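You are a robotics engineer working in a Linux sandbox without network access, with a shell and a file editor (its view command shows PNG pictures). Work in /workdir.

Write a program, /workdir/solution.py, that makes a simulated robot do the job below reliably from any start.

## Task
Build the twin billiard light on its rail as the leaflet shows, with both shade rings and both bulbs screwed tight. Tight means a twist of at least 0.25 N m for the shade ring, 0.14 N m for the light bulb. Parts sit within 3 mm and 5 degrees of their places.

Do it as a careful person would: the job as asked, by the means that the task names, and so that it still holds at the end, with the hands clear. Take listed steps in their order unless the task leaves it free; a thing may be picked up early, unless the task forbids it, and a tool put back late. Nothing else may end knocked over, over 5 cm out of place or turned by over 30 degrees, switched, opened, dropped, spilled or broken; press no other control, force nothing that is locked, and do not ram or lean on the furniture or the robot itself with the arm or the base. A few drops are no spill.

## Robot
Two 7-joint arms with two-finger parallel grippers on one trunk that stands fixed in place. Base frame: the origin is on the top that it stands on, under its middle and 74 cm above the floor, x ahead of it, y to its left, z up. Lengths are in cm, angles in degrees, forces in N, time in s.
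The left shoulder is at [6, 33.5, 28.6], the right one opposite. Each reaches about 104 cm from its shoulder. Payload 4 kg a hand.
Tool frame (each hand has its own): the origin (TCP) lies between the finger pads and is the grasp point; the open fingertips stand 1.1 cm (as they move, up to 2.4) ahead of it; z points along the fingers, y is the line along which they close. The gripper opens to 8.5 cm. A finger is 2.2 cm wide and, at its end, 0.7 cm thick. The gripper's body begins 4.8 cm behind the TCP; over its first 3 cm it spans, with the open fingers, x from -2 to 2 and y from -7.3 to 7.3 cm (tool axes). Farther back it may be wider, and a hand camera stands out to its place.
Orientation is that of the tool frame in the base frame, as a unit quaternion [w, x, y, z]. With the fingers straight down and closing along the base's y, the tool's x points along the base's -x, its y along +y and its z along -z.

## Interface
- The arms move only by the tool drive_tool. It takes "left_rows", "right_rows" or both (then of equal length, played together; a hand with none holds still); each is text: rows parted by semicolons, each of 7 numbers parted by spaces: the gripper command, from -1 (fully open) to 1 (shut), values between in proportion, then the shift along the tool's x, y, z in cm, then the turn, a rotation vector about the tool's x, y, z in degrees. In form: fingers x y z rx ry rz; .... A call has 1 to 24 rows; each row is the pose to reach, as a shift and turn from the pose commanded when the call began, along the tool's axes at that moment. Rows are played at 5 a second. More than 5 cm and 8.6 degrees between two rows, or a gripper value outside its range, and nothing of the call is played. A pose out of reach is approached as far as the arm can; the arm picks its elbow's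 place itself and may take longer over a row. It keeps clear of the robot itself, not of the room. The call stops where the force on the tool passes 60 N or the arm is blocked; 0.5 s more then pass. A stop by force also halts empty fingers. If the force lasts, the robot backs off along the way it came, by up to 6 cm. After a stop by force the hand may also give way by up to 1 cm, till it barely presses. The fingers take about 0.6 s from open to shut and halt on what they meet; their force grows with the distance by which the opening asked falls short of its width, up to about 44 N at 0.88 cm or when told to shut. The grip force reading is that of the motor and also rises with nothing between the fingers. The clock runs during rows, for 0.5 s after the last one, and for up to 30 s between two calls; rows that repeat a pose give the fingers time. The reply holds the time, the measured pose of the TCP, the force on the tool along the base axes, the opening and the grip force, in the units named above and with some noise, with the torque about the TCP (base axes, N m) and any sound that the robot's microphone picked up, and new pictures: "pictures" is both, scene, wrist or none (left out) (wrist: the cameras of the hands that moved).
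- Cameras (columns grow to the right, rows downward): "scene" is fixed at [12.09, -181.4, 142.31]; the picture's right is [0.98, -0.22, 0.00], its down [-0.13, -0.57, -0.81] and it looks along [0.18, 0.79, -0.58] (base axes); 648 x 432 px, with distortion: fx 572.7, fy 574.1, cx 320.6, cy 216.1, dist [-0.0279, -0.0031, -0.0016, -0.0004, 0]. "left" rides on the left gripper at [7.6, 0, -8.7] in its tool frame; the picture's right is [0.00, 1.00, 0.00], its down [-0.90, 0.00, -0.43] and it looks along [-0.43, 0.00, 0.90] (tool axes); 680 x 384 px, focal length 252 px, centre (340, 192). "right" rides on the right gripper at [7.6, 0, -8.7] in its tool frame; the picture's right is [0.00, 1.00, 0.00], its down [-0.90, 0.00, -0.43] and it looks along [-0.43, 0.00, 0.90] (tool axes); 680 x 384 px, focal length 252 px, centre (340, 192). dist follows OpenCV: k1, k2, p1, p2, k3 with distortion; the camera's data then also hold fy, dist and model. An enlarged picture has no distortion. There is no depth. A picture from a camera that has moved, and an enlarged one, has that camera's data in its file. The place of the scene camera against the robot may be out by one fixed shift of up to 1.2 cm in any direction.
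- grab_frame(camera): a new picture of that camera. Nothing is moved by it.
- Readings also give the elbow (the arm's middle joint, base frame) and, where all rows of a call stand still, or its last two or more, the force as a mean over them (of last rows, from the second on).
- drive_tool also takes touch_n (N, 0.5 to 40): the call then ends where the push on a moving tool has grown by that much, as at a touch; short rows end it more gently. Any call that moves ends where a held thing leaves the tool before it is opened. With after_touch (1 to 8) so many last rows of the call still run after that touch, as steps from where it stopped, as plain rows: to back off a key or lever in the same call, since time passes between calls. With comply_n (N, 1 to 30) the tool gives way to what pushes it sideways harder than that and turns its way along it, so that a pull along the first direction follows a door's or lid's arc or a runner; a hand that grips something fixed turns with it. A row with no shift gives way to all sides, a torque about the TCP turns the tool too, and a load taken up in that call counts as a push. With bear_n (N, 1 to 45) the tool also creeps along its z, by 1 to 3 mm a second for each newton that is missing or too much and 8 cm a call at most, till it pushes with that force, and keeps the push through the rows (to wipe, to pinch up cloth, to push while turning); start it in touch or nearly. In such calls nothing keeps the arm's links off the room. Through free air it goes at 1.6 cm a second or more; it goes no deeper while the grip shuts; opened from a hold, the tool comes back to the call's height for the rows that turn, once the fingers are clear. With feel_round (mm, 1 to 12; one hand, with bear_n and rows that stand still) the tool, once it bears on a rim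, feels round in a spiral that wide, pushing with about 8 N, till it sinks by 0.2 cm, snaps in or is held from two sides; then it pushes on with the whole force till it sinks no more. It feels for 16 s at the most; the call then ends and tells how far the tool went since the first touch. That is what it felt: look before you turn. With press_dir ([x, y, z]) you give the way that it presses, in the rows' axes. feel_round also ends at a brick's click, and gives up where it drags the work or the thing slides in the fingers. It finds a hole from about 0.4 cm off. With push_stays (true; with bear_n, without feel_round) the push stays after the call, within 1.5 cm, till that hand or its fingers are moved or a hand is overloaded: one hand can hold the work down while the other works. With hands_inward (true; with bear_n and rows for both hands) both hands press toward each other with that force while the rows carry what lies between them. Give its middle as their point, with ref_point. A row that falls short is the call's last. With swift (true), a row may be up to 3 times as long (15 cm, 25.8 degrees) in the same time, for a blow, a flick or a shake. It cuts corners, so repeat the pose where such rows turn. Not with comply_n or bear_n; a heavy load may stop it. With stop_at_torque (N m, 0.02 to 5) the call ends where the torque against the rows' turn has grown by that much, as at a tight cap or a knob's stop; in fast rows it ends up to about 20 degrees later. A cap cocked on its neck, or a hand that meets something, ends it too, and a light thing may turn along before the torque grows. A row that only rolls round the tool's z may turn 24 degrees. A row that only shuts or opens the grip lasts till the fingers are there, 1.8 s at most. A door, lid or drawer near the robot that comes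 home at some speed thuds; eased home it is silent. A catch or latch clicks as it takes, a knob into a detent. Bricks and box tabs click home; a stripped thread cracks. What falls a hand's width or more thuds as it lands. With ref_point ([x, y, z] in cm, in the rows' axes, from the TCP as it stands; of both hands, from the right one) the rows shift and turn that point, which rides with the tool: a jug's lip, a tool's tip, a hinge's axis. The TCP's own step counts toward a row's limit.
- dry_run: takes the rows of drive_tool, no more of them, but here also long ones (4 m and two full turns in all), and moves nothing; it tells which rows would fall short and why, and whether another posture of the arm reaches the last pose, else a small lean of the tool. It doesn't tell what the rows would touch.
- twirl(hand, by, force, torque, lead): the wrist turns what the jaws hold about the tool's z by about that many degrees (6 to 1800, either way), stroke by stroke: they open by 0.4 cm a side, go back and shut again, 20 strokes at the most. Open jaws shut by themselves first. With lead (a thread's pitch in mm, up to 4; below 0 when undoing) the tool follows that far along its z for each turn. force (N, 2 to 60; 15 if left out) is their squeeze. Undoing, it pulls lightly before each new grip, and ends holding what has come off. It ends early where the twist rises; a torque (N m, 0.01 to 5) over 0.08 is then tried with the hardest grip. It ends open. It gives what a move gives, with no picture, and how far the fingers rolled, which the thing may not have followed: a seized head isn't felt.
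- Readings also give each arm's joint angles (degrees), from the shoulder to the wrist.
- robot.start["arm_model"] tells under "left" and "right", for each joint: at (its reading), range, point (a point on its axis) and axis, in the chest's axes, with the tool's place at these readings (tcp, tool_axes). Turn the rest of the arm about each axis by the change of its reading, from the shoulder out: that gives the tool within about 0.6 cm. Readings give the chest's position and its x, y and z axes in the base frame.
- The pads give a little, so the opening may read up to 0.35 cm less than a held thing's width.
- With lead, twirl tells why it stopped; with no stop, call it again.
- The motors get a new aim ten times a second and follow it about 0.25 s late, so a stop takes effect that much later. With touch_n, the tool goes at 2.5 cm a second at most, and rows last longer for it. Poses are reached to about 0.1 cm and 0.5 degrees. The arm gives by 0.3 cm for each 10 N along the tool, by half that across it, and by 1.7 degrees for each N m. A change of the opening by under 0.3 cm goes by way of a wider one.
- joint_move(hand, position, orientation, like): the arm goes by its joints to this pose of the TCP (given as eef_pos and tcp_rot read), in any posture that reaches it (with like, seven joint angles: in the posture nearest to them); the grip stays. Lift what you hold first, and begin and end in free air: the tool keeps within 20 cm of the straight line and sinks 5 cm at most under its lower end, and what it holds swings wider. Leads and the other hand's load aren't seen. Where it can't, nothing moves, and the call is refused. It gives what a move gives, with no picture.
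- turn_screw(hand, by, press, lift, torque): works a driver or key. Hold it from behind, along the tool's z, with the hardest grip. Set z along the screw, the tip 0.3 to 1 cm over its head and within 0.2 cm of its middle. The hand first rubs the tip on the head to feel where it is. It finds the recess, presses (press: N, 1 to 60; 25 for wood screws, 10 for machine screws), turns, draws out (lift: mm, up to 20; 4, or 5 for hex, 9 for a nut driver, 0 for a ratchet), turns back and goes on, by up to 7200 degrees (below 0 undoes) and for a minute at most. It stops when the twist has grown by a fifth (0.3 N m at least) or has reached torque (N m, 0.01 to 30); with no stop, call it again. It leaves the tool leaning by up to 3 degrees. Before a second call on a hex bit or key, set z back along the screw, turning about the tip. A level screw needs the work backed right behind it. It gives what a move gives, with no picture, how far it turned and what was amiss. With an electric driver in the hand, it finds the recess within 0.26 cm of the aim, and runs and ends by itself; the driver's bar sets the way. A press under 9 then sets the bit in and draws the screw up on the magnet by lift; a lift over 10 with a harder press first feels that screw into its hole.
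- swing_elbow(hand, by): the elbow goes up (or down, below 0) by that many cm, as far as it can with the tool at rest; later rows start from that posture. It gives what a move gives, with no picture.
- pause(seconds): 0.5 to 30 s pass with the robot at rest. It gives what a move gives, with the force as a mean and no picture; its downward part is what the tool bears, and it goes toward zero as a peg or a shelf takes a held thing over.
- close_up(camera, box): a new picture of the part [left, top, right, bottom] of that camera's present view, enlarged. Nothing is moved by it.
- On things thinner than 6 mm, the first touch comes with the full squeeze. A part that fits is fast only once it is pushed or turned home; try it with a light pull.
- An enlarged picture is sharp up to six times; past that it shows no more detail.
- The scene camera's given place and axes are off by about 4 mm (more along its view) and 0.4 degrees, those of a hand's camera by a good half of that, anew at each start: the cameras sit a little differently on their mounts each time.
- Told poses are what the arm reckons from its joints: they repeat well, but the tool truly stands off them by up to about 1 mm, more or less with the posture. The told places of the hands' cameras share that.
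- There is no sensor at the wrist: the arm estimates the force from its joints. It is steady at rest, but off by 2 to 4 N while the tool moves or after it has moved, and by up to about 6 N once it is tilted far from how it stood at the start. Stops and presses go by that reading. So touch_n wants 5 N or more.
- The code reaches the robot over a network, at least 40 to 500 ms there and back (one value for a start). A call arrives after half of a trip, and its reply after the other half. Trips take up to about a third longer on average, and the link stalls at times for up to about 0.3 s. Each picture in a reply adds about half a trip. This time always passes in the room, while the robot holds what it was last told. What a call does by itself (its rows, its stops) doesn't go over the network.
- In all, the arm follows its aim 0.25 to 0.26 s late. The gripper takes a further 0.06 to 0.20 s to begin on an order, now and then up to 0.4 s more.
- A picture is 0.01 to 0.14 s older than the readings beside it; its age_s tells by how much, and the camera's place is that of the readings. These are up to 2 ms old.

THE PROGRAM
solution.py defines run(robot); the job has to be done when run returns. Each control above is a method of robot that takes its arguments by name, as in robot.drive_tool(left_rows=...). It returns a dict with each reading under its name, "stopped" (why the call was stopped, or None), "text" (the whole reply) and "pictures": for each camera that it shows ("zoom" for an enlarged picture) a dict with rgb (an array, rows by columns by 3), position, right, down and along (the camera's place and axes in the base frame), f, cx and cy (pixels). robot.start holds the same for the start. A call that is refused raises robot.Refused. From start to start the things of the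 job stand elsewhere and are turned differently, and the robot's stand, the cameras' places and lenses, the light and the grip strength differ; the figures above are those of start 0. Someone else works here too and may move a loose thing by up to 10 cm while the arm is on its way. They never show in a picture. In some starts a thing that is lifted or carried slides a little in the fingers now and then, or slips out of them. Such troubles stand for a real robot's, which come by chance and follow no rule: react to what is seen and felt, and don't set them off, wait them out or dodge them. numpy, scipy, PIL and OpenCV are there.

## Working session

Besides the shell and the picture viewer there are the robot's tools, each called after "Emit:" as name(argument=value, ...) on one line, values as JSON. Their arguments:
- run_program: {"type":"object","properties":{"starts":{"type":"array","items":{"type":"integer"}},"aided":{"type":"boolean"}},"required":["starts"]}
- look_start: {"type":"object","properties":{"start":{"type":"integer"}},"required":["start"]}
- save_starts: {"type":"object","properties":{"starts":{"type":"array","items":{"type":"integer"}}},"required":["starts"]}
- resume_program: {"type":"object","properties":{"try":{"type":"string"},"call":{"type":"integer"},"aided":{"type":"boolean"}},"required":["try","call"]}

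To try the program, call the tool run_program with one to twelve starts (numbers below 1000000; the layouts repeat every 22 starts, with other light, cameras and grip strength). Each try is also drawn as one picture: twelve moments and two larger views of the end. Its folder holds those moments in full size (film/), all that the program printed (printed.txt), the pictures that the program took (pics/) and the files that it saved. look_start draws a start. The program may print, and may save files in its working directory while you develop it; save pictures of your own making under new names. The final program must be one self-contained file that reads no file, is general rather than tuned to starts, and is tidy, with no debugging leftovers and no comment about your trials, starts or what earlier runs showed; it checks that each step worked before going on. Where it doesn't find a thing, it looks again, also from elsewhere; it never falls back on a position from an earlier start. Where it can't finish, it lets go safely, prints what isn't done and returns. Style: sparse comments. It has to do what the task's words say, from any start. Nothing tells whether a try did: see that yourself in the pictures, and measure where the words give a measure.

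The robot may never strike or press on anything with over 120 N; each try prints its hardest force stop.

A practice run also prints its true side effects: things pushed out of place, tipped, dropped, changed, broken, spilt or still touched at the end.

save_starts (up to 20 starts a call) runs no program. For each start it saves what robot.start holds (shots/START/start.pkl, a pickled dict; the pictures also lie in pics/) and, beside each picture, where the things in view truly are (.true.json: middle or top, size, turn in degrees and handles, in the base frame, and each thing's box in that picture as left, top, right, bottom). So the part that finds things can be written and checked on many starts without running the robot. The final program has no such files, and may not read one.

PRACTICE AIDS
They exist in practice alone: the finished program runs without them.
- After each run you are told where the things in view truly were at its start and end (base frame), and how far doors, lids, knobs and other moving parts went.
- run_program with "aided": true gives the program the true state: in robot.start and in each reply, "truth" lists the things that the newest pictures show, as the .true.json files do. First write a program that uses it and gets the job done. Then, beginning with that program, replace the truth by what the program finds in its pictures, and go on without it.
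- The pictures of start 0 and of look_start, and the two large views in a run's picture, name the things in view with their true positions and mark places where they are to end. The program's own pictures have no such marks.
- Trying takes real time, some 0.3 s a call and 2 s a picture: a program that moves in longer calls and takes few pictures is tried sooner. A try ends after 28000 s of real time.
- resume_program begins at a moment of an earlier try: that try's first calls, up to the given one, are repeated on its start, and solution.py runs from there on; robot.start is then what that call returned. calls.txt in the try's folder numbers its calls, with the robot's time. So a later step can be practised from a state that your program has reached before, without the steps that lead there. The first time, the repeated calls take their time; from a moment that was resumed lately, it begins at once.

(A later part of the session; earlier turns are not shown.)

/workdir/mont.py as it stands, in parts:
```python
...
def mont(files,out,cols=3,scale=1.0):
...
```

```bash
cd /workdir && ls -la . dev runs
```

```text
.:
total 48
drwxr-xr-x  7 agent agent 4096 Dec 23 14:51 .
drwxr-xr-x 22 root  root  4096 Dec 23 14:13 ..
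drwxr-xr-x  2 agent agent 4096 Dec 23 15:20 dev
-rw-r--r--  1 agent agent  661 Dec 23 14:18 lay.py
-rw-r--r--  1 agent agent  600 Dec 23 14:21 mont.py
drwxr-xr-x  2 agent agent 4096 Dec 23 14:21 pics
drwxr-xr-x 15 agent agent 4096 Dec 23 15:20 runs
drwxr-xr-x 26 agent agent 4096 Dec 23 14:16 shots
-rw-r--r--  1 agent agent 6218 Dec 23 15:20 solution.py
drwxr-xr-x  3 agent agent 4096 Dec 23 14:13 start0

dev:
total 60
drwxr-xr-x 2 agent agent 4096 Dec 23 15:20 .
drwxr-xr-x 7 agent agent 4096 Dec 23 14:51 ..
-rw-r--r-- 1 agent agent 1868 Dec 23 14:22 arm0.py
-rw-r--r-- 1 agent agent 2392 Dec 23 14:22 e1.py
-rw-r--r-- 1 agent agent 2228 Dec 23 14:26 e2.py
-rw-r--r-- 1 agent agent 1597 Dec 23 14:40 e3.py
-rw-r--r-- 1 agent agent 3381 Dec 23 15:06 e4.py
-rw-r--r-- 1 agent agent 1702 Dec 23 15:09 e5.py
-rw-r--r-- 1 agent agent  566 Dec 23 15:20 e6.py
-rw-r--r-- 1 agent agent  984 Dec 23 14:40 ex.py
-rw-r--r-- 1 agent agent 2800 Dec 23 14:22 motion.py
-rw-r--r-- 1 agent agent  709 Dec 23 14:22 t1.py
-rw-r--r-- 1 agent agent 2681 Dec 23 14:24 t2.py
-rw-r--r-- 1 agent agent  729 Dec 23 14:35 t3.py
-rw-r--r-- 1 agent agent 1097 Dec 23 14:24 view0.py

runs:
total 60
drwxr-xr-x 15 agent agent 4096 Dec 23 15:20 .
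drwxr-xr-x  7 agent agent 4096 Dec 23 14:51 ..
drwxr-xr-x  4 agent agent 4096 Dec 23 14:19 003_start10
drwxr-xr-x  4 agent agent 4096 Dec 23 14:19 003_start3
drwxr-xr-x  4 agent agent 4096 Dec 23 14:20 004_start10
drwxr-xr-x  4 agent agent 4096 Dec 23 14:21 004_start3
drwxr-xr-x  4 agent agent 4096 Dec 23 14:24 005_start3
drwxr-xr-x  4 agent agent 4096 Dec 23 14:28 006_start3
drwxr-xr-x  4 agent agent 4096 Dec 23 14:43 007_start3
drwxr-xr-x  4 agent agent 4096 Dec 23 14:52 008_start3
drwxr-xr-x  4 agent agent 4096 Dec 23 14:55 009_start3
drwxr-xr-x  4 agent agent 4096 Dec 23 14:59 010_start3
drwxr-xr-x  4 agent agent 4096 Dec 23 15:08 011_start3
drwxr-xr-x  4 agent agent 4096 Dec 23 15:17 012_start3
drwxr-xr-x  4 agent agent 4096 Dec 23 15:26 013_start3
```

```bash
cd /workdir && cat dev/motion.py dev/arm0.py dev/view0.py dev/ex.py mont.py
```

```text
import numpy as np
import cv2
from scipy.optimize import least_squares
from scipy.spatial.transform import Rotation

UP = np.array([0.0, 0.0, 1.0])


def unit(v):
    v = np.asarray(v, float)
    return v / max(np.linalg.norm(v), 1e-12)


def turn(axis, degrees):
    return Rotation.from_rotvec(unit(axis) * np.radians(degrees)).as_matrix()


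def rotvec(R):
    return Rotation.from_matrix(R).as_rotvec(degrees=True)


def from_rotvec(v):
    return Rotation.from_rotvec(v, degrees=True).as_matrix()


def heading(degrees):
    return np.array([np.cos(np.radians(degrees)), np.sin(np.radians(degrees)), 0.0])


def bearing(v):
    return float(np.degrees(np.arctan2(v[1], v[0])))


def tool_axes(yaw, lean=0.0):
    """Fingers down, camera on the side `yaw`; `lean` swings the fingertips to that side."""
    x = heading(yaw)
    R = np.column_stack([x, np.cross(-UP, x), -UP])
    return R @ turn([0, 1, 0], lean)


class Kinematics:
    def __init__(self, start, side):
        model = start["arm_model"][side]
        origin, axes = np.array(start["chest position"]), np.array(start["chest axes"])
        self.at = np.array(model["at"])
        self.low, self.high = np.array(model["range"]).T
        self.points = origin + np.array(model["point"]) @ axes
        self.axes = np.array(model["axis"]) @ axes
        self.tcp = origin + np.array(model["tcp"]) @ axes
        self.tool = (np.array(model["tool_axes"]) @ axes).T
        self.shoulder = self.points[1]

    def forward(self, q):
        R, t, points, axes = np.eye(3), np.zeros(3), [], []
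        turns = from_rotvec(self.axes * (q - self.at)[:, None])
        for point, axis, step in zip(self.points, self.axes, turns):
            points.append(R @ point + t)
            axes.append(R @ axis)
            t = t + R @ (point - step @ point)
            R = R @ step
        return R @ self.tcp + t, R @ self.tool, np.array(points), np.array(axes)

    def solve(self, p, R):
        """Joint angles with the elbow on top, or None out of reach."""
        wrist = p - 31 * R[:, 2] - self.shoulder
        q = np.array([bearing(wrist) * np.sign(self.axes[0, 2]), 30, 0, 80, 0, 70, 0.0])
        free = [0, 1, 3, 4, 5, 6]
        for _ in range(60):
            tcp, tool, points, axes = self.forward(q)
            miss = np.r_[p - tcp, 30 * np.radians(rotvec(R @ tool.T))]
            if np.linalg.norm(miss) < 0.02:
                q = (q + 180) % 360 - 180
                return q if np.all((q > self.low + 1) & (q < self.high - 1)) else None
            J = np.hstack([np.cross(axes, tcp - points), 30 * axes]).T[:, free]
            step = np.degrees(np.linalg.solve(J.T @ J + 0.5 * np.eye(6), J.T @ miss))
            q[free] += step * min(1.0, 25 / np.abs(step).max())
            q[3] = max(q[3], 3.0)
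        return None


class Arm:
    def __init__(self, robot, side):
        self.robot, self.side = robot, side
        self.kin = Kinematics(robot.start, side)
        self.take(robot.start)
        self.fingers = -1.0 if self.gap > 8.2 else 1.0

    def take(self, reply):
        s = self.side
        self.reply = reply
        if s + "_eef_pos" in reply:
            w, x, y, z = reply[s + "_tcp_rot"]
            self.p = np.array(reply[s + "_eef_pos"], float)
            self.R = Rotation.from_quat([x, y, z, w]).as_matrix()
            self.q = np.array(reply[s + "_joint angles"], float)
            self.force = np.array(reply[s + "_contact_force"], float)
            self.moment = np.array(reply[s + "_moment"], float)
            self.gap = float(reply[s + "_finger_gap"])
        return reply

    def play(self, rows, **options):
        text = ";".join(" ".join(f"{v:.3f}" for v in row) for row in rows)
        return self.take(self.robot.drive_tool(**{self.side + "_rows": text}, **options))

    def line(self, p, R=None, step=4.0, **options):
        R = self.R if R is None else R
        while True:
            shift, rot = self.R.T @ (p - self.p), rotvec(self.R.T @ R)
            n = max(1, int(np.ceil(max(np.linalg.norm(shift) / step, np.linalg.norm(rot) / 8))))
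            rows = [[self.fingers, *(shift * i / n), *(rot * i / n)] for i in range(1, min(n, 24) + 1)]
            reply = self.play(rows, **options)
            if n <= 24 or reply["stopped"]:
                return reply

    def show(self, tag, p=None, R=None):
        e = '' if p is None else f'err {(self.p-p).round(2)}'
        if R is not None: e += f' {rotvec(self.R@R.T).round(2)}'
        print(tag, self.side, 't', self.reply.get('clock'), self.p, e, 'q', self.q, 'F', self.force, 'M', self.moment, 'gap', self.gap, self.reply.get(self.side+'_finger_force'), self.reply['stopped'])


class View:
    def __init__(self, picture, mount=np.zeros(6)):
        self.picture = picture
        self.rgb = np.asarray(picture["rgb"], np.float32)
        axes = np.column_stack([picture["right"], picture["down"], picture["along"]])
        self.eye = np.asarray(picture["position"]) + axes @ mount[:3]
        self.axes = axes @ from_rotvec(mount[3:])
        self.f = picture["f"]
        self.middle = np.array([picture["cx"], picture["cy"]]) - 0.5

    def project(self, points):
        d = (points - self.eye) @ self.axes
        return self.middle + self.f * d[..., :2] / np.maximum(d[..., 2:], 0.1)

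    def rays(self, uv):
        xy = (np.asarray(uv) - self.middle) / self.f
        return np.concatenate([xy, np.ones_like(xy[..., :1])], -1) @ self.axes.T

    def on_level(self, uv, z):
        d = self.rays(uv)
        return self.eye + d * (z - self.eye[2]) / d[..., 2:]

    def sample(self, uv, image=None):
        image = self.rgb if image is None else image
        return cv2.remap(image, uv.astype(np.float32), None, cv2.INTER_LINEAR, borderMode=cv2.BORDER_REPLICATE)

import pickle
OUT=[]
def snap(a,n,c,rad,near=6):
    R=a.R; cam=dict(position=a.p+R@[7.6,0,-8.7],right=R@[0,1,0],down=R@[-.903,0,-.43],along=R@[-.43,0,.903],f=252,cx=340,cy=192)
    d=np.array(c)-cam['position']; z=d@cam['along']
    u,v,s=cam['cx']+cam['f']*(d@cam['right'])/z, cam['cy']+cam['f']*(d@cam['down'])/z, cam['f']/z
    m=rad*s
    b=[int(x) for x in (max(0,u-m),max(0,v-m),min(680,u+m),min(384,v+m))]
    if rad>10:
        r=a.robot.grab_frame(camera=a.side);pic=r['pictures'][a.side]
    else:
        r=a.robot.close_up(camera=a.side,box=b);pic=r['pictures']['zoom']
    OUT.append((n,a.p,a.R,pic,r.get('truth')))
    print('snap',n,a.p,[(t['name'][-6:],t['centre'],t.get('tilt'),t.get('yaw')) for t in r.get('truth',[]) if np.linalg.norm(np.array(t['centre'])-c)<near])
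    pickle.dump(OUT,open('views.pkl','wb'))
def width(w): return float(np.clip(1-2*w/8.5,-1,1))
def fingers(a,w):
    a.fingers=width(w); a.play([[a.fingers,0,0,0,0,0,0]]); a.show(f'fingers {w}')
import sys
from PIL import Image
def mont(files,out,cols=3,scale=1.0):
    ims=[Image.open(f).convert('RGB') if isinstance(f,str) else Image.fromarray(f) for f in files]
    w=int(max(i.width for i in ims)*scale);h=int(max(i.height for i in ims)*scale)
    rows=(len(ims)+cols-1)//cols
    W=Image.new('RGB',(w*cols,h*rows))
    for k,i in enumerate(ims):
        if scale!=1: i=i.resize((int(i.width*scale),int(i.height*scale)),Image.LANCZOS)
        W.paste(i,(w*(k%cols),h*(k//cols)))
    W.save(out)
if __name__=='__main__':
    mont(sys.argv[4:],sys.argv[1],int(sys.argv[2]),float(sys.argv[3]))
```

```bash
cd /workdir && cat dev/e4.py dev/e5.py dev/e6.py; cat runs/013_start3/printed.txt | cut -c1-400 | head -40; ls runs/005_start3 runs/005_start3/pics | head -80
```

```text
def run(robot):
    a=Arm(robot,'right')
    R=tool_axes(45)
    c=(42.8,-23.68)
    S=np.array([37.86,-4.6,10.7])
    a.fingers=width(6.6)
    a.line(np.array([*c,16]),R)
    def st(tag,name='gask'):
        r=a.reply
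        t=[(t['centre'],t['tilt']) for t in r.get('truth',[]) if name in t['name'] and t['centre'][0]<50]
        print(tag,a.p,a.force,a.gap,r['right_finger_force'],(r['stopped'] or '')[28:50],t)
        return np.array(t[0][0]) if t else None
    p=np.array([*c,4.4]);a.line(p+0.5*UP,R);a.line(p,R,step=1,pictures='wrist')
    a.fingers=width(5.68);a.play([[a.fingers,0,0,0,0,0,0]]);st('grip')
    a.play([[a.fingers,0,0,-3,0,0,0]]);st('up')
    a.line(p+heading(135)*8+3*UP,R,step=2);a.line(p+heading(135)*8-.3*UP,R,step=2);st('low')
    a.fingers=width(6.6);a.play([[a.fingers,0,0,0,0,0,0]]);g=st('open')
    a.line(a.p+3*UP,R)
    a.fingers=width(2.2)
    p=g+R[:,1]*2.35;p[2]=5
    a.line(p,R);st('pre');snap(a,'pre',g,4.5)
    a.line(p-1.5*UP,R,step=0.1,touch_n=8);st('touch')
    a.play([[a.fingers,0,0,0,0,0,0]]*2);st('rest')
    a.play([[a.fingers,0,0,-0.25,0,0,0]]*2);st('back')
    a.fingers=1;a.play([[a.fingers,0,0,0,0,0,0]]);st('pinch')
    a.line(a.p+3*UP,R,step=1);st('up');a.line(a.p+8*UP,R,step=2);g=st('up');d=a.p-g+.25*UP
    a.line(S+d+UP,R,step=2);a.line(S+d+.4*UP,R);st('over');snap(a,'gover',S,4.5)
    a.line(S+d-.1*UP,R,step=.15);st('on')
    a.fingers=width(1.8);a.play([[a.fingers,0,0,0,0,0,0]]);st('open')
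    a.line(S+UP*6,R);snap(a,'gdone',S,4.5)
    C=np.array([21.6,-20.2,1.7]);n=heading(-10)
    a.line(C+[3,0,18],tool_axes(30))
    R=tool_axes(80);R=turn(np.cross(UP,n),37)@R
    g=n*9.0+UP*4.75
    a.fingers=width(3)
    a.line(C+g-R[:,2]*6+UP*3,R);a.line(C+g-R[:,2]*4,R)
    a.line(C+g,R,step=1,pictures='wrist');st('at','p shade')
    a.fingers=1;a.play([[a.fingers,0,0,0,0,0,0]]);st('pinch','p shade')
    a.line(C+g+UP*11,R,step=2);c=st('lift','p shade');g=a.p-c+3*UP
    a.line(S+g+UP*2,R,step=2);a.line(S+g+UP*.7,R);st('over','p shade');snap(a,'over',S,12);snap(a,'over',S,4)
    a.line(np.array([*S[:2],8.5])+g,R,step=0.25,touch_n=8);st('down','p shade')
    a.fingers=width(3);a.play([[a.fingers,0,0,0,0,0,0]]);st('open','p shade')
    a.line(a.p-5*R[:,2],R,step=1.5);R=tool_axes(45)
    a.line(S+UP*10,R);a.fingers=width(7);a.line(S+UP*5,R);snap(a,'sdone',S,4.5)
    c=(36.4,-30.07)
    a.line(S+UP*9,R);a.line(np.array([*c,19]),R);a.line(np.array([*c,7]),R);a.line(np.array([*c,5.7]),R,step=1,pictures='wrist')
    a.fingers=1;a.play([[a.fingers,0,0,0,0,0,0]]);st('pinch','wash')
    a.line(np.array([*c,19]),R,step=2);c=st('lift','wash');d=a.p-c+.15*UP
    a.line(S+UP*8,R);a.line(S+d+UP,R);a.line(S+d+.4*UP,R);st('over','wash');snap(a,'wover',S,4.5)
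    a.line(S+d-1.6*UP,R,step=.15,touch_n=10);st('on','wash')
    a.fingers=width(6.6);a.play([[a.fingers,0,0,0,0,0,0]]);st('open','wash')
    a.line(S+UP*5,R);snap(a,'wdone',S,4.5)
    c=(30.07,-36.42)
    a.line(S+UP*9,R);a.line(np.array([*c,19]),R);a.line(np.array([*c,7]),R);a.line(np.array([*c,4.1]),R,step=1,pictures='wrist');print(a.q)
    a.fingers=1;a.play([[a.fingers,0,0,0,0,0,0]]);st('pinch','ring')
    a.line(np.array([*c,19]),R,step=2);c=st('lift','ring');d=a.p-c+.7*UP
    a.line(S+UP*8,R);a.line(S+d+UP,R);a.line(S+d+.4*UP,R);st('over','ring');snap(a,'rover',S,4.5)
    a.line(S+d-1.2*UP,R,step=.1,touch_n=8);st('on','ring');snap(a,'ron',S,4.5)

def run(robot):
    a=Arm(robot,'right')
    S=np.array([37.84,-4.62,10.7])
    def st(tag,name):
        r=a.reply
        t=[(t['centre'],t['tilt'],t['yaw']) for t in r.get('truth',[]) if name in t['name'] and t['centre'][0]<58]
        print(tag,r['clock'],a.p,round(bearing(a.R[:,0])),a.force,a.moment,a.gap,(r['stopped'] or ''),t)
        return np.array(t[0][0]) if t else None
    def tw(name,**k):
        r=a.take(robot.twirl(hand='right',**k));st('tw',name)
        print('   ',[l for l in r['text'].split('\n') if not l.startswith(('left','right_','chest','clock'))])
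        return r
    robot.grab_frame(camera='right')
    tw('ring',by=360,lead=2.5,torque=0.35)
    tw('ring',by=360,lead=2.5,torque=0.35)
    tw('ring',by=1800,lead=2.5,torque=0.35)
    tw('ring',by=360,lead=2.5,torque=0.35)
    a.fingers=width(6.6)
    a.line(S+UP*5);snap(a,'rdone',S,4.5,0)
    R=tool_axes(45);c=(55.9,-10.6)
    a.line(S+UP*9,R);a.line(np.array([*c,19]),R);a.line(np.array([*c,13]),R);a.line(np.array([*c,8]),R,step=1,pictures='wrist')
    a.fingers=width(4.0);a.play([[a.fingers,0,0,0,0,0,0]]);st('pinch','bulb')
    a.line(np.array([*c,12]),R,step=1)
    a.line(np.array([*c,23]),R,step=2);c=st('lift','bulb');d=a.p-c+3.9*UP;snap(a,'bheld',a.p+R[:,2]*2,5.5,0)
    a.line(S+UP*12,R);a.line(S+d+UP*1.5-R[:,0]*3.5,R);snap(a,'bside',a.p+R@[2,0,2],6,0);a.line(S+d+UP,R);a.line(S+d+.4*UP,R);st('over','bulb');snap(a,'bover',a.p+R[:,2]*2,5.5,0)
    a.line(S+d-2.5*UP,R,step=.1,touch_n=8);st('on','bulb')
    tw('bulb',by=180,lead=3.6,torque=0.2)
    tw('bulb',by=360,lead=3.6,torque=0.2)
    tw('bulb',by=1080,lead=3.6,torque=0.2)
    a.fingers=width(6.6)
    a.line(S+UP*10);snap(a,'bdone',S+3*UP,4.5,0)

def run(robot):
    a=Arm(robot,'right')
    name='ring' if a.p[2]<13 else 'bulb'
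    robot.grab_frame(camera='right')
    for tq in ((0.25,0.35,0.45,0.55,0.7,0.85,1.0,1.25,1.5,2.0) if name=='ring' else (0.2,0.27,0.35,0.42,0.5,0.6,0.7,0.85,1.0,1.3)):
        r=a.take(robot.twirl(hand='right',by=60,lead=2.5,torque=tq))
        t=[(t['centre'],t['yaw']) for t in r.get('truth',[]) if (name in t['name'] or 'rail' in t['name']) and t['centre'][0]<58]
        print(tq,t,[l[:60] for l in r['text'].split('\n') if not l.startswith(('left','right_','chest','clock'))])
0.25 [([37.8, -4.6, 10.2], 125.0), ([46.7, 4.2, 6.2], 45.0)] ['fingers rolled: 1.0', 'strokes: 2', 'stopped: the twist at the wrist rose to the torque asked for']
0.35 [([37.8, -4.6, 10.2], 124.0), ([46.7, 4.2, 6.2], 45.0)] ['fingers rolled: 1.0', 'strokes: 2', 'stopped: the twist at the wrist rose to the torque asked for']
0.45 [([37.8, -4.6, 10.2], 120.0), ([46.7, 4.2, 6.2], 45.0)] ['fingers rolled: 1.0', 'strokes: 2', 'stopped: the twist at the wrist rose to the torque asked for']
0.55 [([37.8, -4.6, 10.2], 118.0), ([46.7, 4.2, 6.2], 45.0)] ['fingers rolled: 1.0', 'strokes: 2', 'stopped: the twist at the wrist rose to the torque asked for']
0.7 [([37.8, -4.6, 10.2], 116.0), ([46.7, 4.2, 6.2], 45.0)] ['fingers rolled: 1.0', 'strokes: 2', 'stopped: the twist at the wrist rose to the torque asked for']
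0.85 [([37.8, -4.6, 10.2], 115.0), ([46.7, 4.2, 6.2], 45.0)] ['fingers rolled: 0.0', 'strokes: 2', 'stopped: the twist at the wrist rose to the torque asked for']
1.0 [([37.8, -4.6, 10.2], 114.0), ([46.7, 4.2, 6.2], 45.0)] ['fingers rolled: 29.0', 'strokes: 2', 'stopped: the twist at the wrist rose to the torque asked for']
1.25 [([37.8, -4.6, 10.2], 112.0), ([46.7, 4.2, 6.2], 45.0)] ['fingers rolled: 60.0', 'strokes: 1']
1.5 [([37.8, -4.6, 10.2], 111.0), ([46.7, 4.2, 6.2], 45.0)] ['fingers rolled: 60.0', 'strokes: 1']
2.0 [([37.8, -4.6, 10.2], 111.0), ([46.7, 4.2, 6.2], 45.0)] ['fingers rolled: 60.0', 'strokes: 1']
runs/005_start3:
calls.txt
film
film.png
pics
printed.txt
solution.py
views.pkl

runs/005_start3/pics:
000_left.json
000_left.png
000_right.json
000_right.png
000_scene.json
000_scene.png
004_left.json
004_left.png
008_right.json
008_right.png
012_right.json
012_right.png
014_zoom.json
014_zoom.png
018_right.json
018_right.png
020_zoom.json
020_zoom.png
026_right.json
026_right.png
027_zoom.json
027_zoom.png
032_right.json
032_right.png
033_zoom.json
033_zoom.png
038_right.json
038_right.png
039_zoom.json
039_zoom.png
045_right.json
045_right.png
047_zoom.json
047_zoom.png
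052_right.json
052_right.png
053_zoom.json
053_zoom.png
057_right.json
057_right.png
059_zoom.json
059_zoom.png
063_right.json
063_right.png
064_zoom.json
064_zoom.png
069_right.json
069_right.png
070_zoom.json
070_zoom.png
075_left.json
075_left.png
079_left.json
079_left.png
082_left.json
082_left.png
086_left.json
086_left.png
089_left.json
089_left.png
```

View /workdir/start0/pics/000_scene.png

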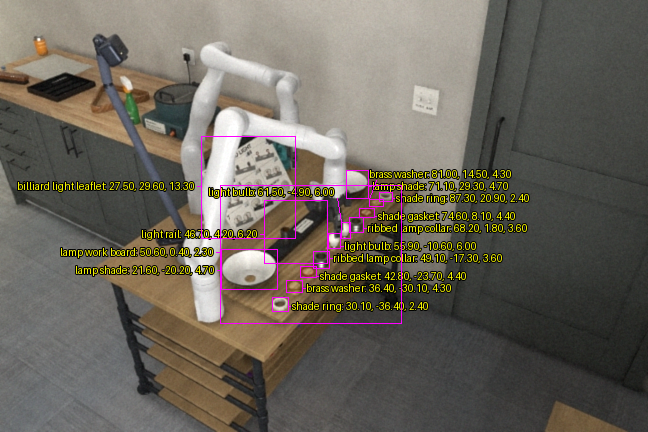

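Emit:
resume_program(try="012_start3", call=128, aided=true)

```text
start 3: the program ran to its end; ended at 532 s after 11 calls; force stops 0; side effects: none; picture: runs/014_start3/film.png
truly, at the start (base frame, cm): ribbed lamp collar middle [49.1, -17.3, 3.6], turned 135.0 degrees; shade gasket middle [42.8, -23.7, 4.4], turned 135.0 degrees; lamp shade middle [21.6, -20.2, 4.7], turned 135.0 degrees; brass washer middle [36.4, -30.1, 4.3], turned 135.0 degrees; ribbed lamp collar middle [68.2, 1.8, 3.6], turned 135.0 degrees; shade gasket middle [74.6, 8.1, 4.4], turned 135.0 degrees; lamp shade middle [71.1, 29.3, 4.7], turned 135.0 degrees; brass washer middle [81.0, 14.5, 4.3], turned 135.0 degrees; shade ring middle [30.1, -36.4, 2.4], turned 135.0 degrees; light bulb middle [55.9, -10.6, 6.0], turned 135.0 degrees; shade ring middle [87.3, 20.9, 2.4], turned 135.0 degrees; light bulb middle [61.5, -5.0, 6.0], turned 135.0 degrees; light rail middle [46.7, 4.2, 6.2], turned 45.0 degrees; billiard light leaflet middle [34.3, 32.9, 13.3], turned 43.0 degrees; lamp work board middle [50.6, 0.4, 2.3], turned 45.0 degrees; teal t-shirt middle [43.8, 67.7, 3.5], its own corners (two of the hem, then the upper outer ends) [[46.4, 73.7, 0.1], [46.1, 66.8, 0.1], [35.6, 61.0, 0.1], [39.4, 68.8, 0.1]], the middle of its top edge [41.2, 68.1, 7.7], 17% lying open
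truly, at the end (base frame, cm): ribbed lamp collar middle [37.9, -4.6, 6.6], turned 134.0 degrees; lamp shade middle [37.8, -4.7, 12.0], turned 136.0 degrees; brass washer middle [37.8, -4.7, 9.3], turned 136.0 degrees; ribbed lamp collar middle [68.2, 1.8, 3.6], turned 135.0 degrees; shade gasket middle [74.6, 8.1, 4.4], turned 135.0 degrees; lamp shade middle [71.1, 29.3, 4.7], turned 135.0 degrees; brass washer middle [81.0, 14.5, 4.3], turned 135.0 degrees; shade ring middle [37.8, -4.6, 10.2], turned 126.0 degrees; light bulb middle [37.8, -4.6, 12.2], turned 135.0 degrees; shade ring middle [87.3, 20.9, 2.4], turned 135.0 degrees; light bulb middle [61.5, -5.0, 6.0], turned 135.0 degrees; light rail middle [46.7, 4.2, 6.2], turned 45.0 degrees; lamp work board middle [50.6, 0.4, 2.3], turned 45.0 degrees; billiard light leaflet middle [34.3, 32.9, 13.3], turned 43.0 degrees
0.2 [([37.8, -4.6, 12.2], 138.0), ([46.7, 4.2, 6.2], 45.0)] ['fingers rolled: 2.0', 'strokes: 2', 'stopped: the twist at the wrist rose to the torque asked for']
0.27 [([37.8, -4.6, 12.2], 136.0), ([46.7, 4.2, 6.2], 45.0)] ['fingers rolled: 1.0', 'strokes: 2', 'stopped: the twist at the wrist rose to the torque asked for']
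0.35 [([37.8, -4.6, 12.2], 136.0), ([46.7, 4.2, 6.2], 45.0)] ['fingers rolled: 1.0', 'strokes: 2', 'stopped: the twist at the wrist rose to the torque asked for']
0.42 [([37.8, -4.6, 12.2], 136.0), ([46.7, 4.2, 6.2], 45.0)] ['fingers rolled: 2.0', 'strokes: 2', 'stopped: the twist at the wrist rose to the torque asked for']
0.5 [([37.8, -4.6, 12.2], 138.0), ([46.7, 4.2, 6.2], 45.0)] ['fingers rolled: 2.0', 'strokes: 2', 'stopped: the twist at the wrist rose to the torque asked for']
0.6 [([37.8, -4.6, 12.2], 137.0), ([46.7, 4.2, 6.2], 45.0)] ['fingers rolled: 2.0', 'strokes: 2', 'stopped: the twist at the wrist rose to the torque asked for']
0.7 [([37.8, -4.6, 12.2], 139.0), ([46.7, 4.2, 6.2], 45.0)] ['fingers rolled: 2.0', 'strokes: 2', 'stopped: the twist at the wrist rose to the torque asked for']
0.85 [([37.8, -4.6, 12.2], 139.0), ([46.7, 4.2, 6.2], 45.0)] ['fingers rolled: 7.0', 'strokes: 2', 'stopped: the twist at the wrist rose to the torque asked for']
1.0 [([37.8, -4.6, 12.2], 137.0), ([46.7, 4.2, 6.2], 45.0)] ['fingers rolled: 19.0', 'strokes: 2', 'stopped: the twist at the wrist rose to the torque asked for']
1.3 [([37.8, -4.6, 12.2], 135.0), ([46.7, 4.2, 6.2], 45.0)] ['fingers rolled: 46.0', 'strokes: 2', 'stopped: the twist at the wrist rose to the torque asked for']
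```

```bash
cd /workdir && python mont.py pics/m.png 2 1.0 runs/005_start3/pics/004_left.png runs/005_start3/pics/008_right.png start0/pics/000_left.png start0/pics/000_right.png; cat shots/0/pics/*scene*.true.json | head -c 3000
```

```text
{"time_s": 0.0, "things": [{"name": "ribbed lamp collar", "centre": [49.1, -17.3, 3.6], "size": [5.8, 5.8, 3.8], "yaw": 135.0, "tilt": 0, "foot_top_z": [1.7, 5.5], "box": [313, 251, 329, 268]}, {"name": "shade gasket", "centre": [42.8, -23.7, 4.4], "size": [5.8, 5.8, 0.5], "yaw": 135.0, "tilt": 0, "foot_top_z": [4.1, 4.6], "box": [300, 266, 316, 277]}, {"name": "lamp shade", "centre": [21.6, -20.2, 4.7], "size": [20.2, 20.2, 6.0], "yaw": 135.0, "tilt": 0, "foot_top_z": [1.7, 7.7], "box": [221, 249, 277, 289]}, {"name": "brass washer", "centre": [36.4, -30.1, 4.3], "size": [5.8, 5.8, 0.3], "yaw": 135.0, "tilt": 0, "foot_top_z": [4.1, 4.4], "box": [286, 280, 302, 292]}, {"name": "ribbed lamp collar", "centre": [68.2, 1.8, 3.6], "size": [5.8, 5.8, 3.8], "yaw": 135.0, "tilt": 0, "foot_top_z": [1.7, 5.5], "box": [349, 217, 363, 232]}, {"name": "shade gasket", "centre": [74.6, 8.1, 4.4], "size": [5.8, 5.8, 0.5], "yaw": 135.0, "tilt": 0, "foot_top_z": [4.1, 4.6], "box": [359, 208, 374, 217]}, {"name": "lamp shade", "centre": [71.1, 29.3, 4.7], "size": [20.2, 20.2, 6.0], "yaw": 135.0, "tilt": 0, "foot_top_z": [1.7, 7.7], "box": [346, 170, 368, 198]}, {"name": "brass washer", "centre": [81.0, 14.5, 4.3], "size": [5.8, 5.8, 0.3], "yaw": 135.0, "tilt": 0, "foot_top_z": [4.1, 4.4], "box": [369, 199, 383, 206]}, {"name": "shade ring", "centre": [30.1, -36.4, 2.4], "size": [5.4, 5.4, 1.4], "yaw": 135.0, "tilt": 0, "foot_top_z": [1.7, 3.1], "box": [272, 297, 288, 311]}, {"name": "light bulb", "centre": [55.9, -10.6, 6.0], "size": [4.5, 4.5, 7.8],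 "yaw": 135.0, "tilt": 0, "foot_top_z": [2.1, 9.9], "box": [328, 233, 340, 248]}, {"name": "shade ring", "centre": [87.3, 20.9, 2.4], "size": [5.4, 5.4, 1.4], "yaw": 135.0, "tilt": 0, "foot_top_z": [1.7, 3.1], "box": [379, 192, 392, 201]}, {"name": "light bulb", "centre": [61.5, -4.9, 6.0], "size": [4.5, 4.5, 7.8], "yaw": 135.0, "tilt": 0, "foot_top_z": [2.1, 9.9], "box": [341, 222, 350, 238]}, {"name": "light rail", "centre": [46.7, 4.2, 6.2], "size": [44.0, 7.2, 9.0], "yaw": 45.0, "tilt": 0, "foot_top_z": [1.7, 10.7], "box": [264, 200, 327, 263]}, {"name": "billiard light leaflet", "centre": [27.5, 29.6, 13.3], "size": [42.0, 19.3, 26.5], "yaw": 44.0, "tilt": 0, "foot_top_z": [0.0, 26.5], "box": [201, 136, 295, 238]}, {"name": "lamp work board", "centre": [50.6, 0.4, 2.3], "size": [92.0, 33.0, 4.5], "yaw": 45.0, "tilt": 0, "foot_top_z": [0.0, 4.5], "box": [220, 185, 401, 323]}]}
```

View /workdir/pics/m.png

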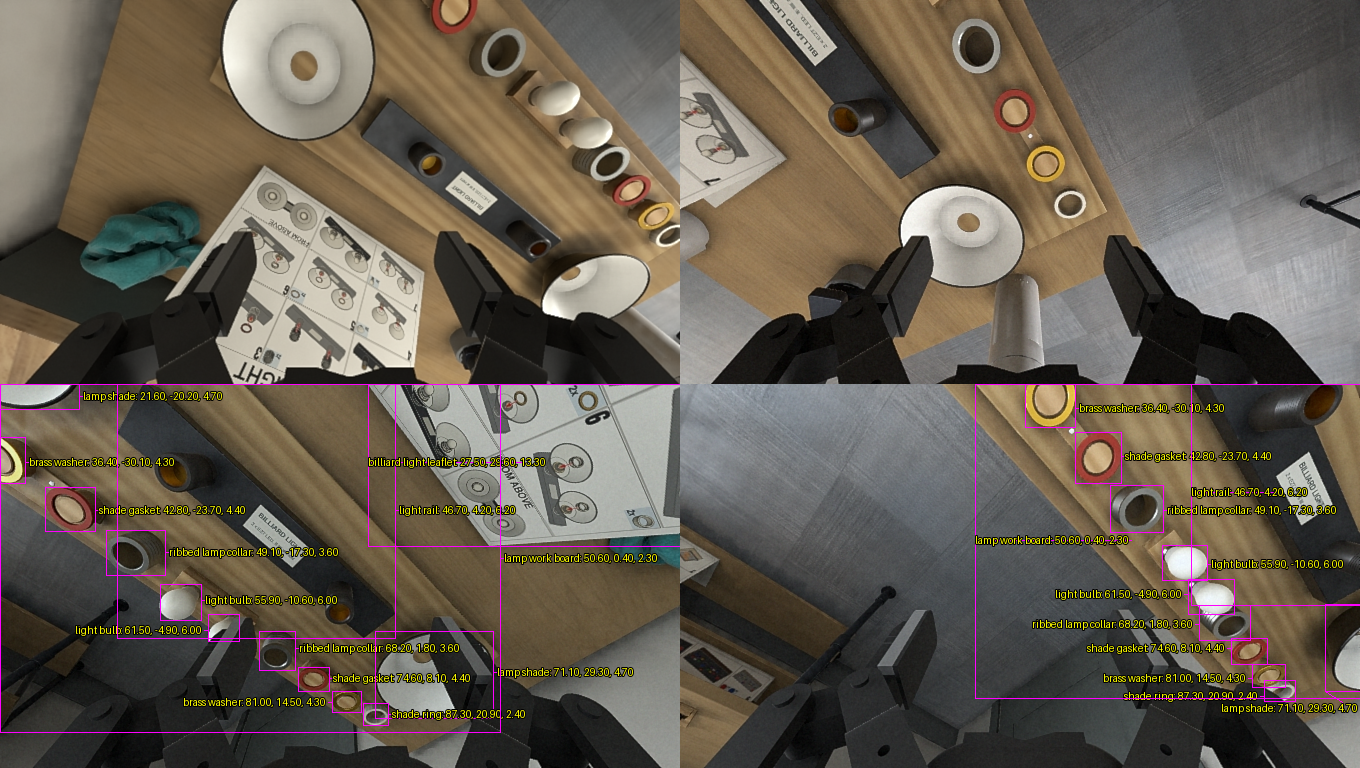

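```bash
cd /workdir; df -h . | tail -1; python - <<'E'
import pickle,numpy as np,json
from PIL import Image
s=pickle.load(open('shots/0/start.pkl','rb'))
print(s.keys()); print(s['arm_model']['left'])
V=pickle.load(open('runs/005_start3/views.pkl','rb'))
z=V[2][4]; im=np.array(Image.open('runs/005_start3/pics/014_zoom.png'))
print(V[2][0],z['rgb'].shape,im.shape,np.abs(im.astype(int)-z['rgb']).max(),{k:v for k,v in z.items() if k!='rgb'})
print(open('runs/005_start3/pics/014_zoom.json').read())
for i in range(24):
    s=pickle.load(open(f'shots/{i}/start.pkl','rb'))
    from scipy.spatial.transform import Rotation
    o=[]
    for side in('left','right'):
        w,x,y,z=s[side+'_tcp_rot'];R=Rotation.from_quat([x,y,z,w]).as_matrix();p=s['pictures'][side]
        o+=[s[side+'_eef_pos'],(R.T@(np.array(p['position'])-s[side+'_eef_pos'])).round(2).tolist(),(R.T@p['along']).round(2).tolist(),round(p['f'])]
    if i<8:print(i,*o)
E
tail -5 runs/012_start3/calls.txt | cut -c1-200
```

```text
/dev/vda        252G  1.7G   80G   2% /
dict_keys(['stopped', 'text', 'clock', 'left_eef_pos', 'left_tcp_rot', 'left_contact_force', 'left_moment', 'left_finger_gap', 'left_finger_force', 'left_joint angles', 'left_elbow', 'right_eef_pos', 'right_tcp_rot', 'right_contact_force', 'right_moment', 'right_finger_gap', 'right_finger_force', 'right_joint angles', 'right_elbow', 'chest position', 'chest axes', 'pictures', 'arm_model'])
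{'at': [4.91, 20.02, -31.9, 85.4, 10.64, 77.69, 142.49], 'range': [[-175.0, 175.0], [-126.0, 126.0], [-175.0, 175.0], [2.0, 145.0], [-175.0, 175.0], [-117.0, 117.0], [-175.0, 175.0]], 'point': [[6.0, 33.0, -12.83], [6.05, 33.54, 0.0], [13.27, 33.55, 19.77], [20.09, 32.43, 39.65], [35.87, 19.51, 35.3], [44.06, 13.19, 33.03], [44.03, 13.18, 16.29]], 'axis': [[0.0, 0.0, -1.0], [0.0856, 0.9963, 0.0], [0.341, -0.0293, 0.9396], [0.5674, 0.8033, -0.1809], [0.7745, -0.5952, -0.2143], [0.6093, 0.793, -0.0005], [-0.0011, 0.0002, -1.0]], 'slides': [False, False, False, False, False, False, False], 'tcp': [44.02, 13.18, 2.08], 'tool_axes': [[-1.0, 0.0005, 0.0011], [0.0005, 1.0, 0.0002], [-0.0011, 0.0002, -1.0]]}
sock0 (384, 680, 3) (384, 680, 3) 0 {'position': array([43.81,  0.82, 24.27]), 'right': array([ 0.6694, -0.7429,  0.002 ]), 'down': array([-0.6704, -0.603 ,  0.4323]), 'along': array([-0.3199, -0.2907, -0.9017]), 'f': 748.8, 'cx': 340.0, 'cy': 145.9, 'age_s': 0.05}
{"position": [43.81, 0.82, 24.27], "right": [0.6694, -0.7429, 0.002], "down": [-0.6704, -0.603, 0.4323], "along": [-0.3199, -0.2907, -0.9017], "f": 748.8, "cx": 340.0, "cy": 145.9, "age_s": 0.05}
0 [44.0, 13.18, 30.64] [7.53, 0.01, -8.71] [-0.43, -0.0, 0.9] 252 [49.93, -33.54, 30.72] [7.52, -0.03, -8.72] [-0.43, -0.0, 0.9] 252
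1 [43.96, 13.54, 30.83] [7.58, 0.03, -8.73] [-0.43, -0.0, 0.9] 252 [47.69, -26.13, 31.6] [7.55, 0.04, -8.69] [-0.43, 0.0, 0.9] 252
2 [33.47, 54.57, 36.51] [7.59, -0.02, -8.72] [-0.43, 0.0, 0.9] 252 [45.48, -29.69, 34.5] [7.67, 0.03, -8.64] [-0.43, -0.0, 0.9] 252
3 [33.52, 54.53, 37.54] [7.57, 0.04, -8.73] [-0.43, 0.0, 0.9] 252 [42.09, -18.45, 32.03] [7.51, 0.04, -8.65] [-0.43, 0.0, 0.9] 252
4 [42.83, 16.76, 34.34] [7.57, -0.02, -8.71] [-0.43, 0.0, 0.9] 252 [49.9, -33.55, 24.43] [7.63, -0.02, -8.68] [-0.43, 0.0, 0.9] 252
5 [33.64, 54.5, 36.09] [7.54, -0.01, -8.73] [-0.43, -0.0, 0.9] 252 [49.98, -33.49, 24.49] [7.58, -0.04, -8.68] [-0.43, 0.0, 0.9] 252
6 [43.68, 14.43, 33.13] [7.59, -0.03, -8.72] [-0.43, -0.0, 0.9] 252 [46.77, -27.68, 28.18] [7.62, -0.04, -8.68] [-0.43, -0.0, 0.9] 252
7 [43.86, 13.95, 31.99] [7.59, -0.03, -8.76] [-0.43, 0.0, 0.9] 252 [46.35, -28.38, 27.5] [7.62, 0.02, -8.71] [-0.43, -0.0, 0.9] 252
126 311.9 s twirl
127 344.6 s twirl
128 399.3 s twirl
129 400.8 s drive_tool
130 400.9 s close_up
```

```bash
cd /workdir && python - <<'E'
import pickle,numpy as np
from mont import mont
L=[]
for r in ('011','012'):
    for v in pickle.load(open(f'runs/{r}_start3/views.pkl','rb')):
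        im=v[3]['rgb'];h,w=im.shape[:2];print(v[0],im.shape,round(v[3]['f']))
        L.append(np.ascontiguousarray(im[:,(w-440)//2:(w+440)//2]) if w>440 else im)
mont(L,'pics/m.png',5,0.7)
E
```

```text
pre (384, 680, 3) 589
gover (384, 680, 3) 593
gdone (384, 680, 3) 705
over (384, 680, 3) 252
over (384, 680, 3) 956
sdone (384, 680, 3) 666
wover (384, 680, 3) 555
wdone (384, 680, 3) 662
rover (384, 680, 3) 582
ron (384, 680, 3) 558
rdone (384, 680, 3) 666
bheld (384, 680, 3) 449
bside (384, 680, 3) 386
bover (384, 680, 3) 451
bdone (384, 680, 3) 743
```

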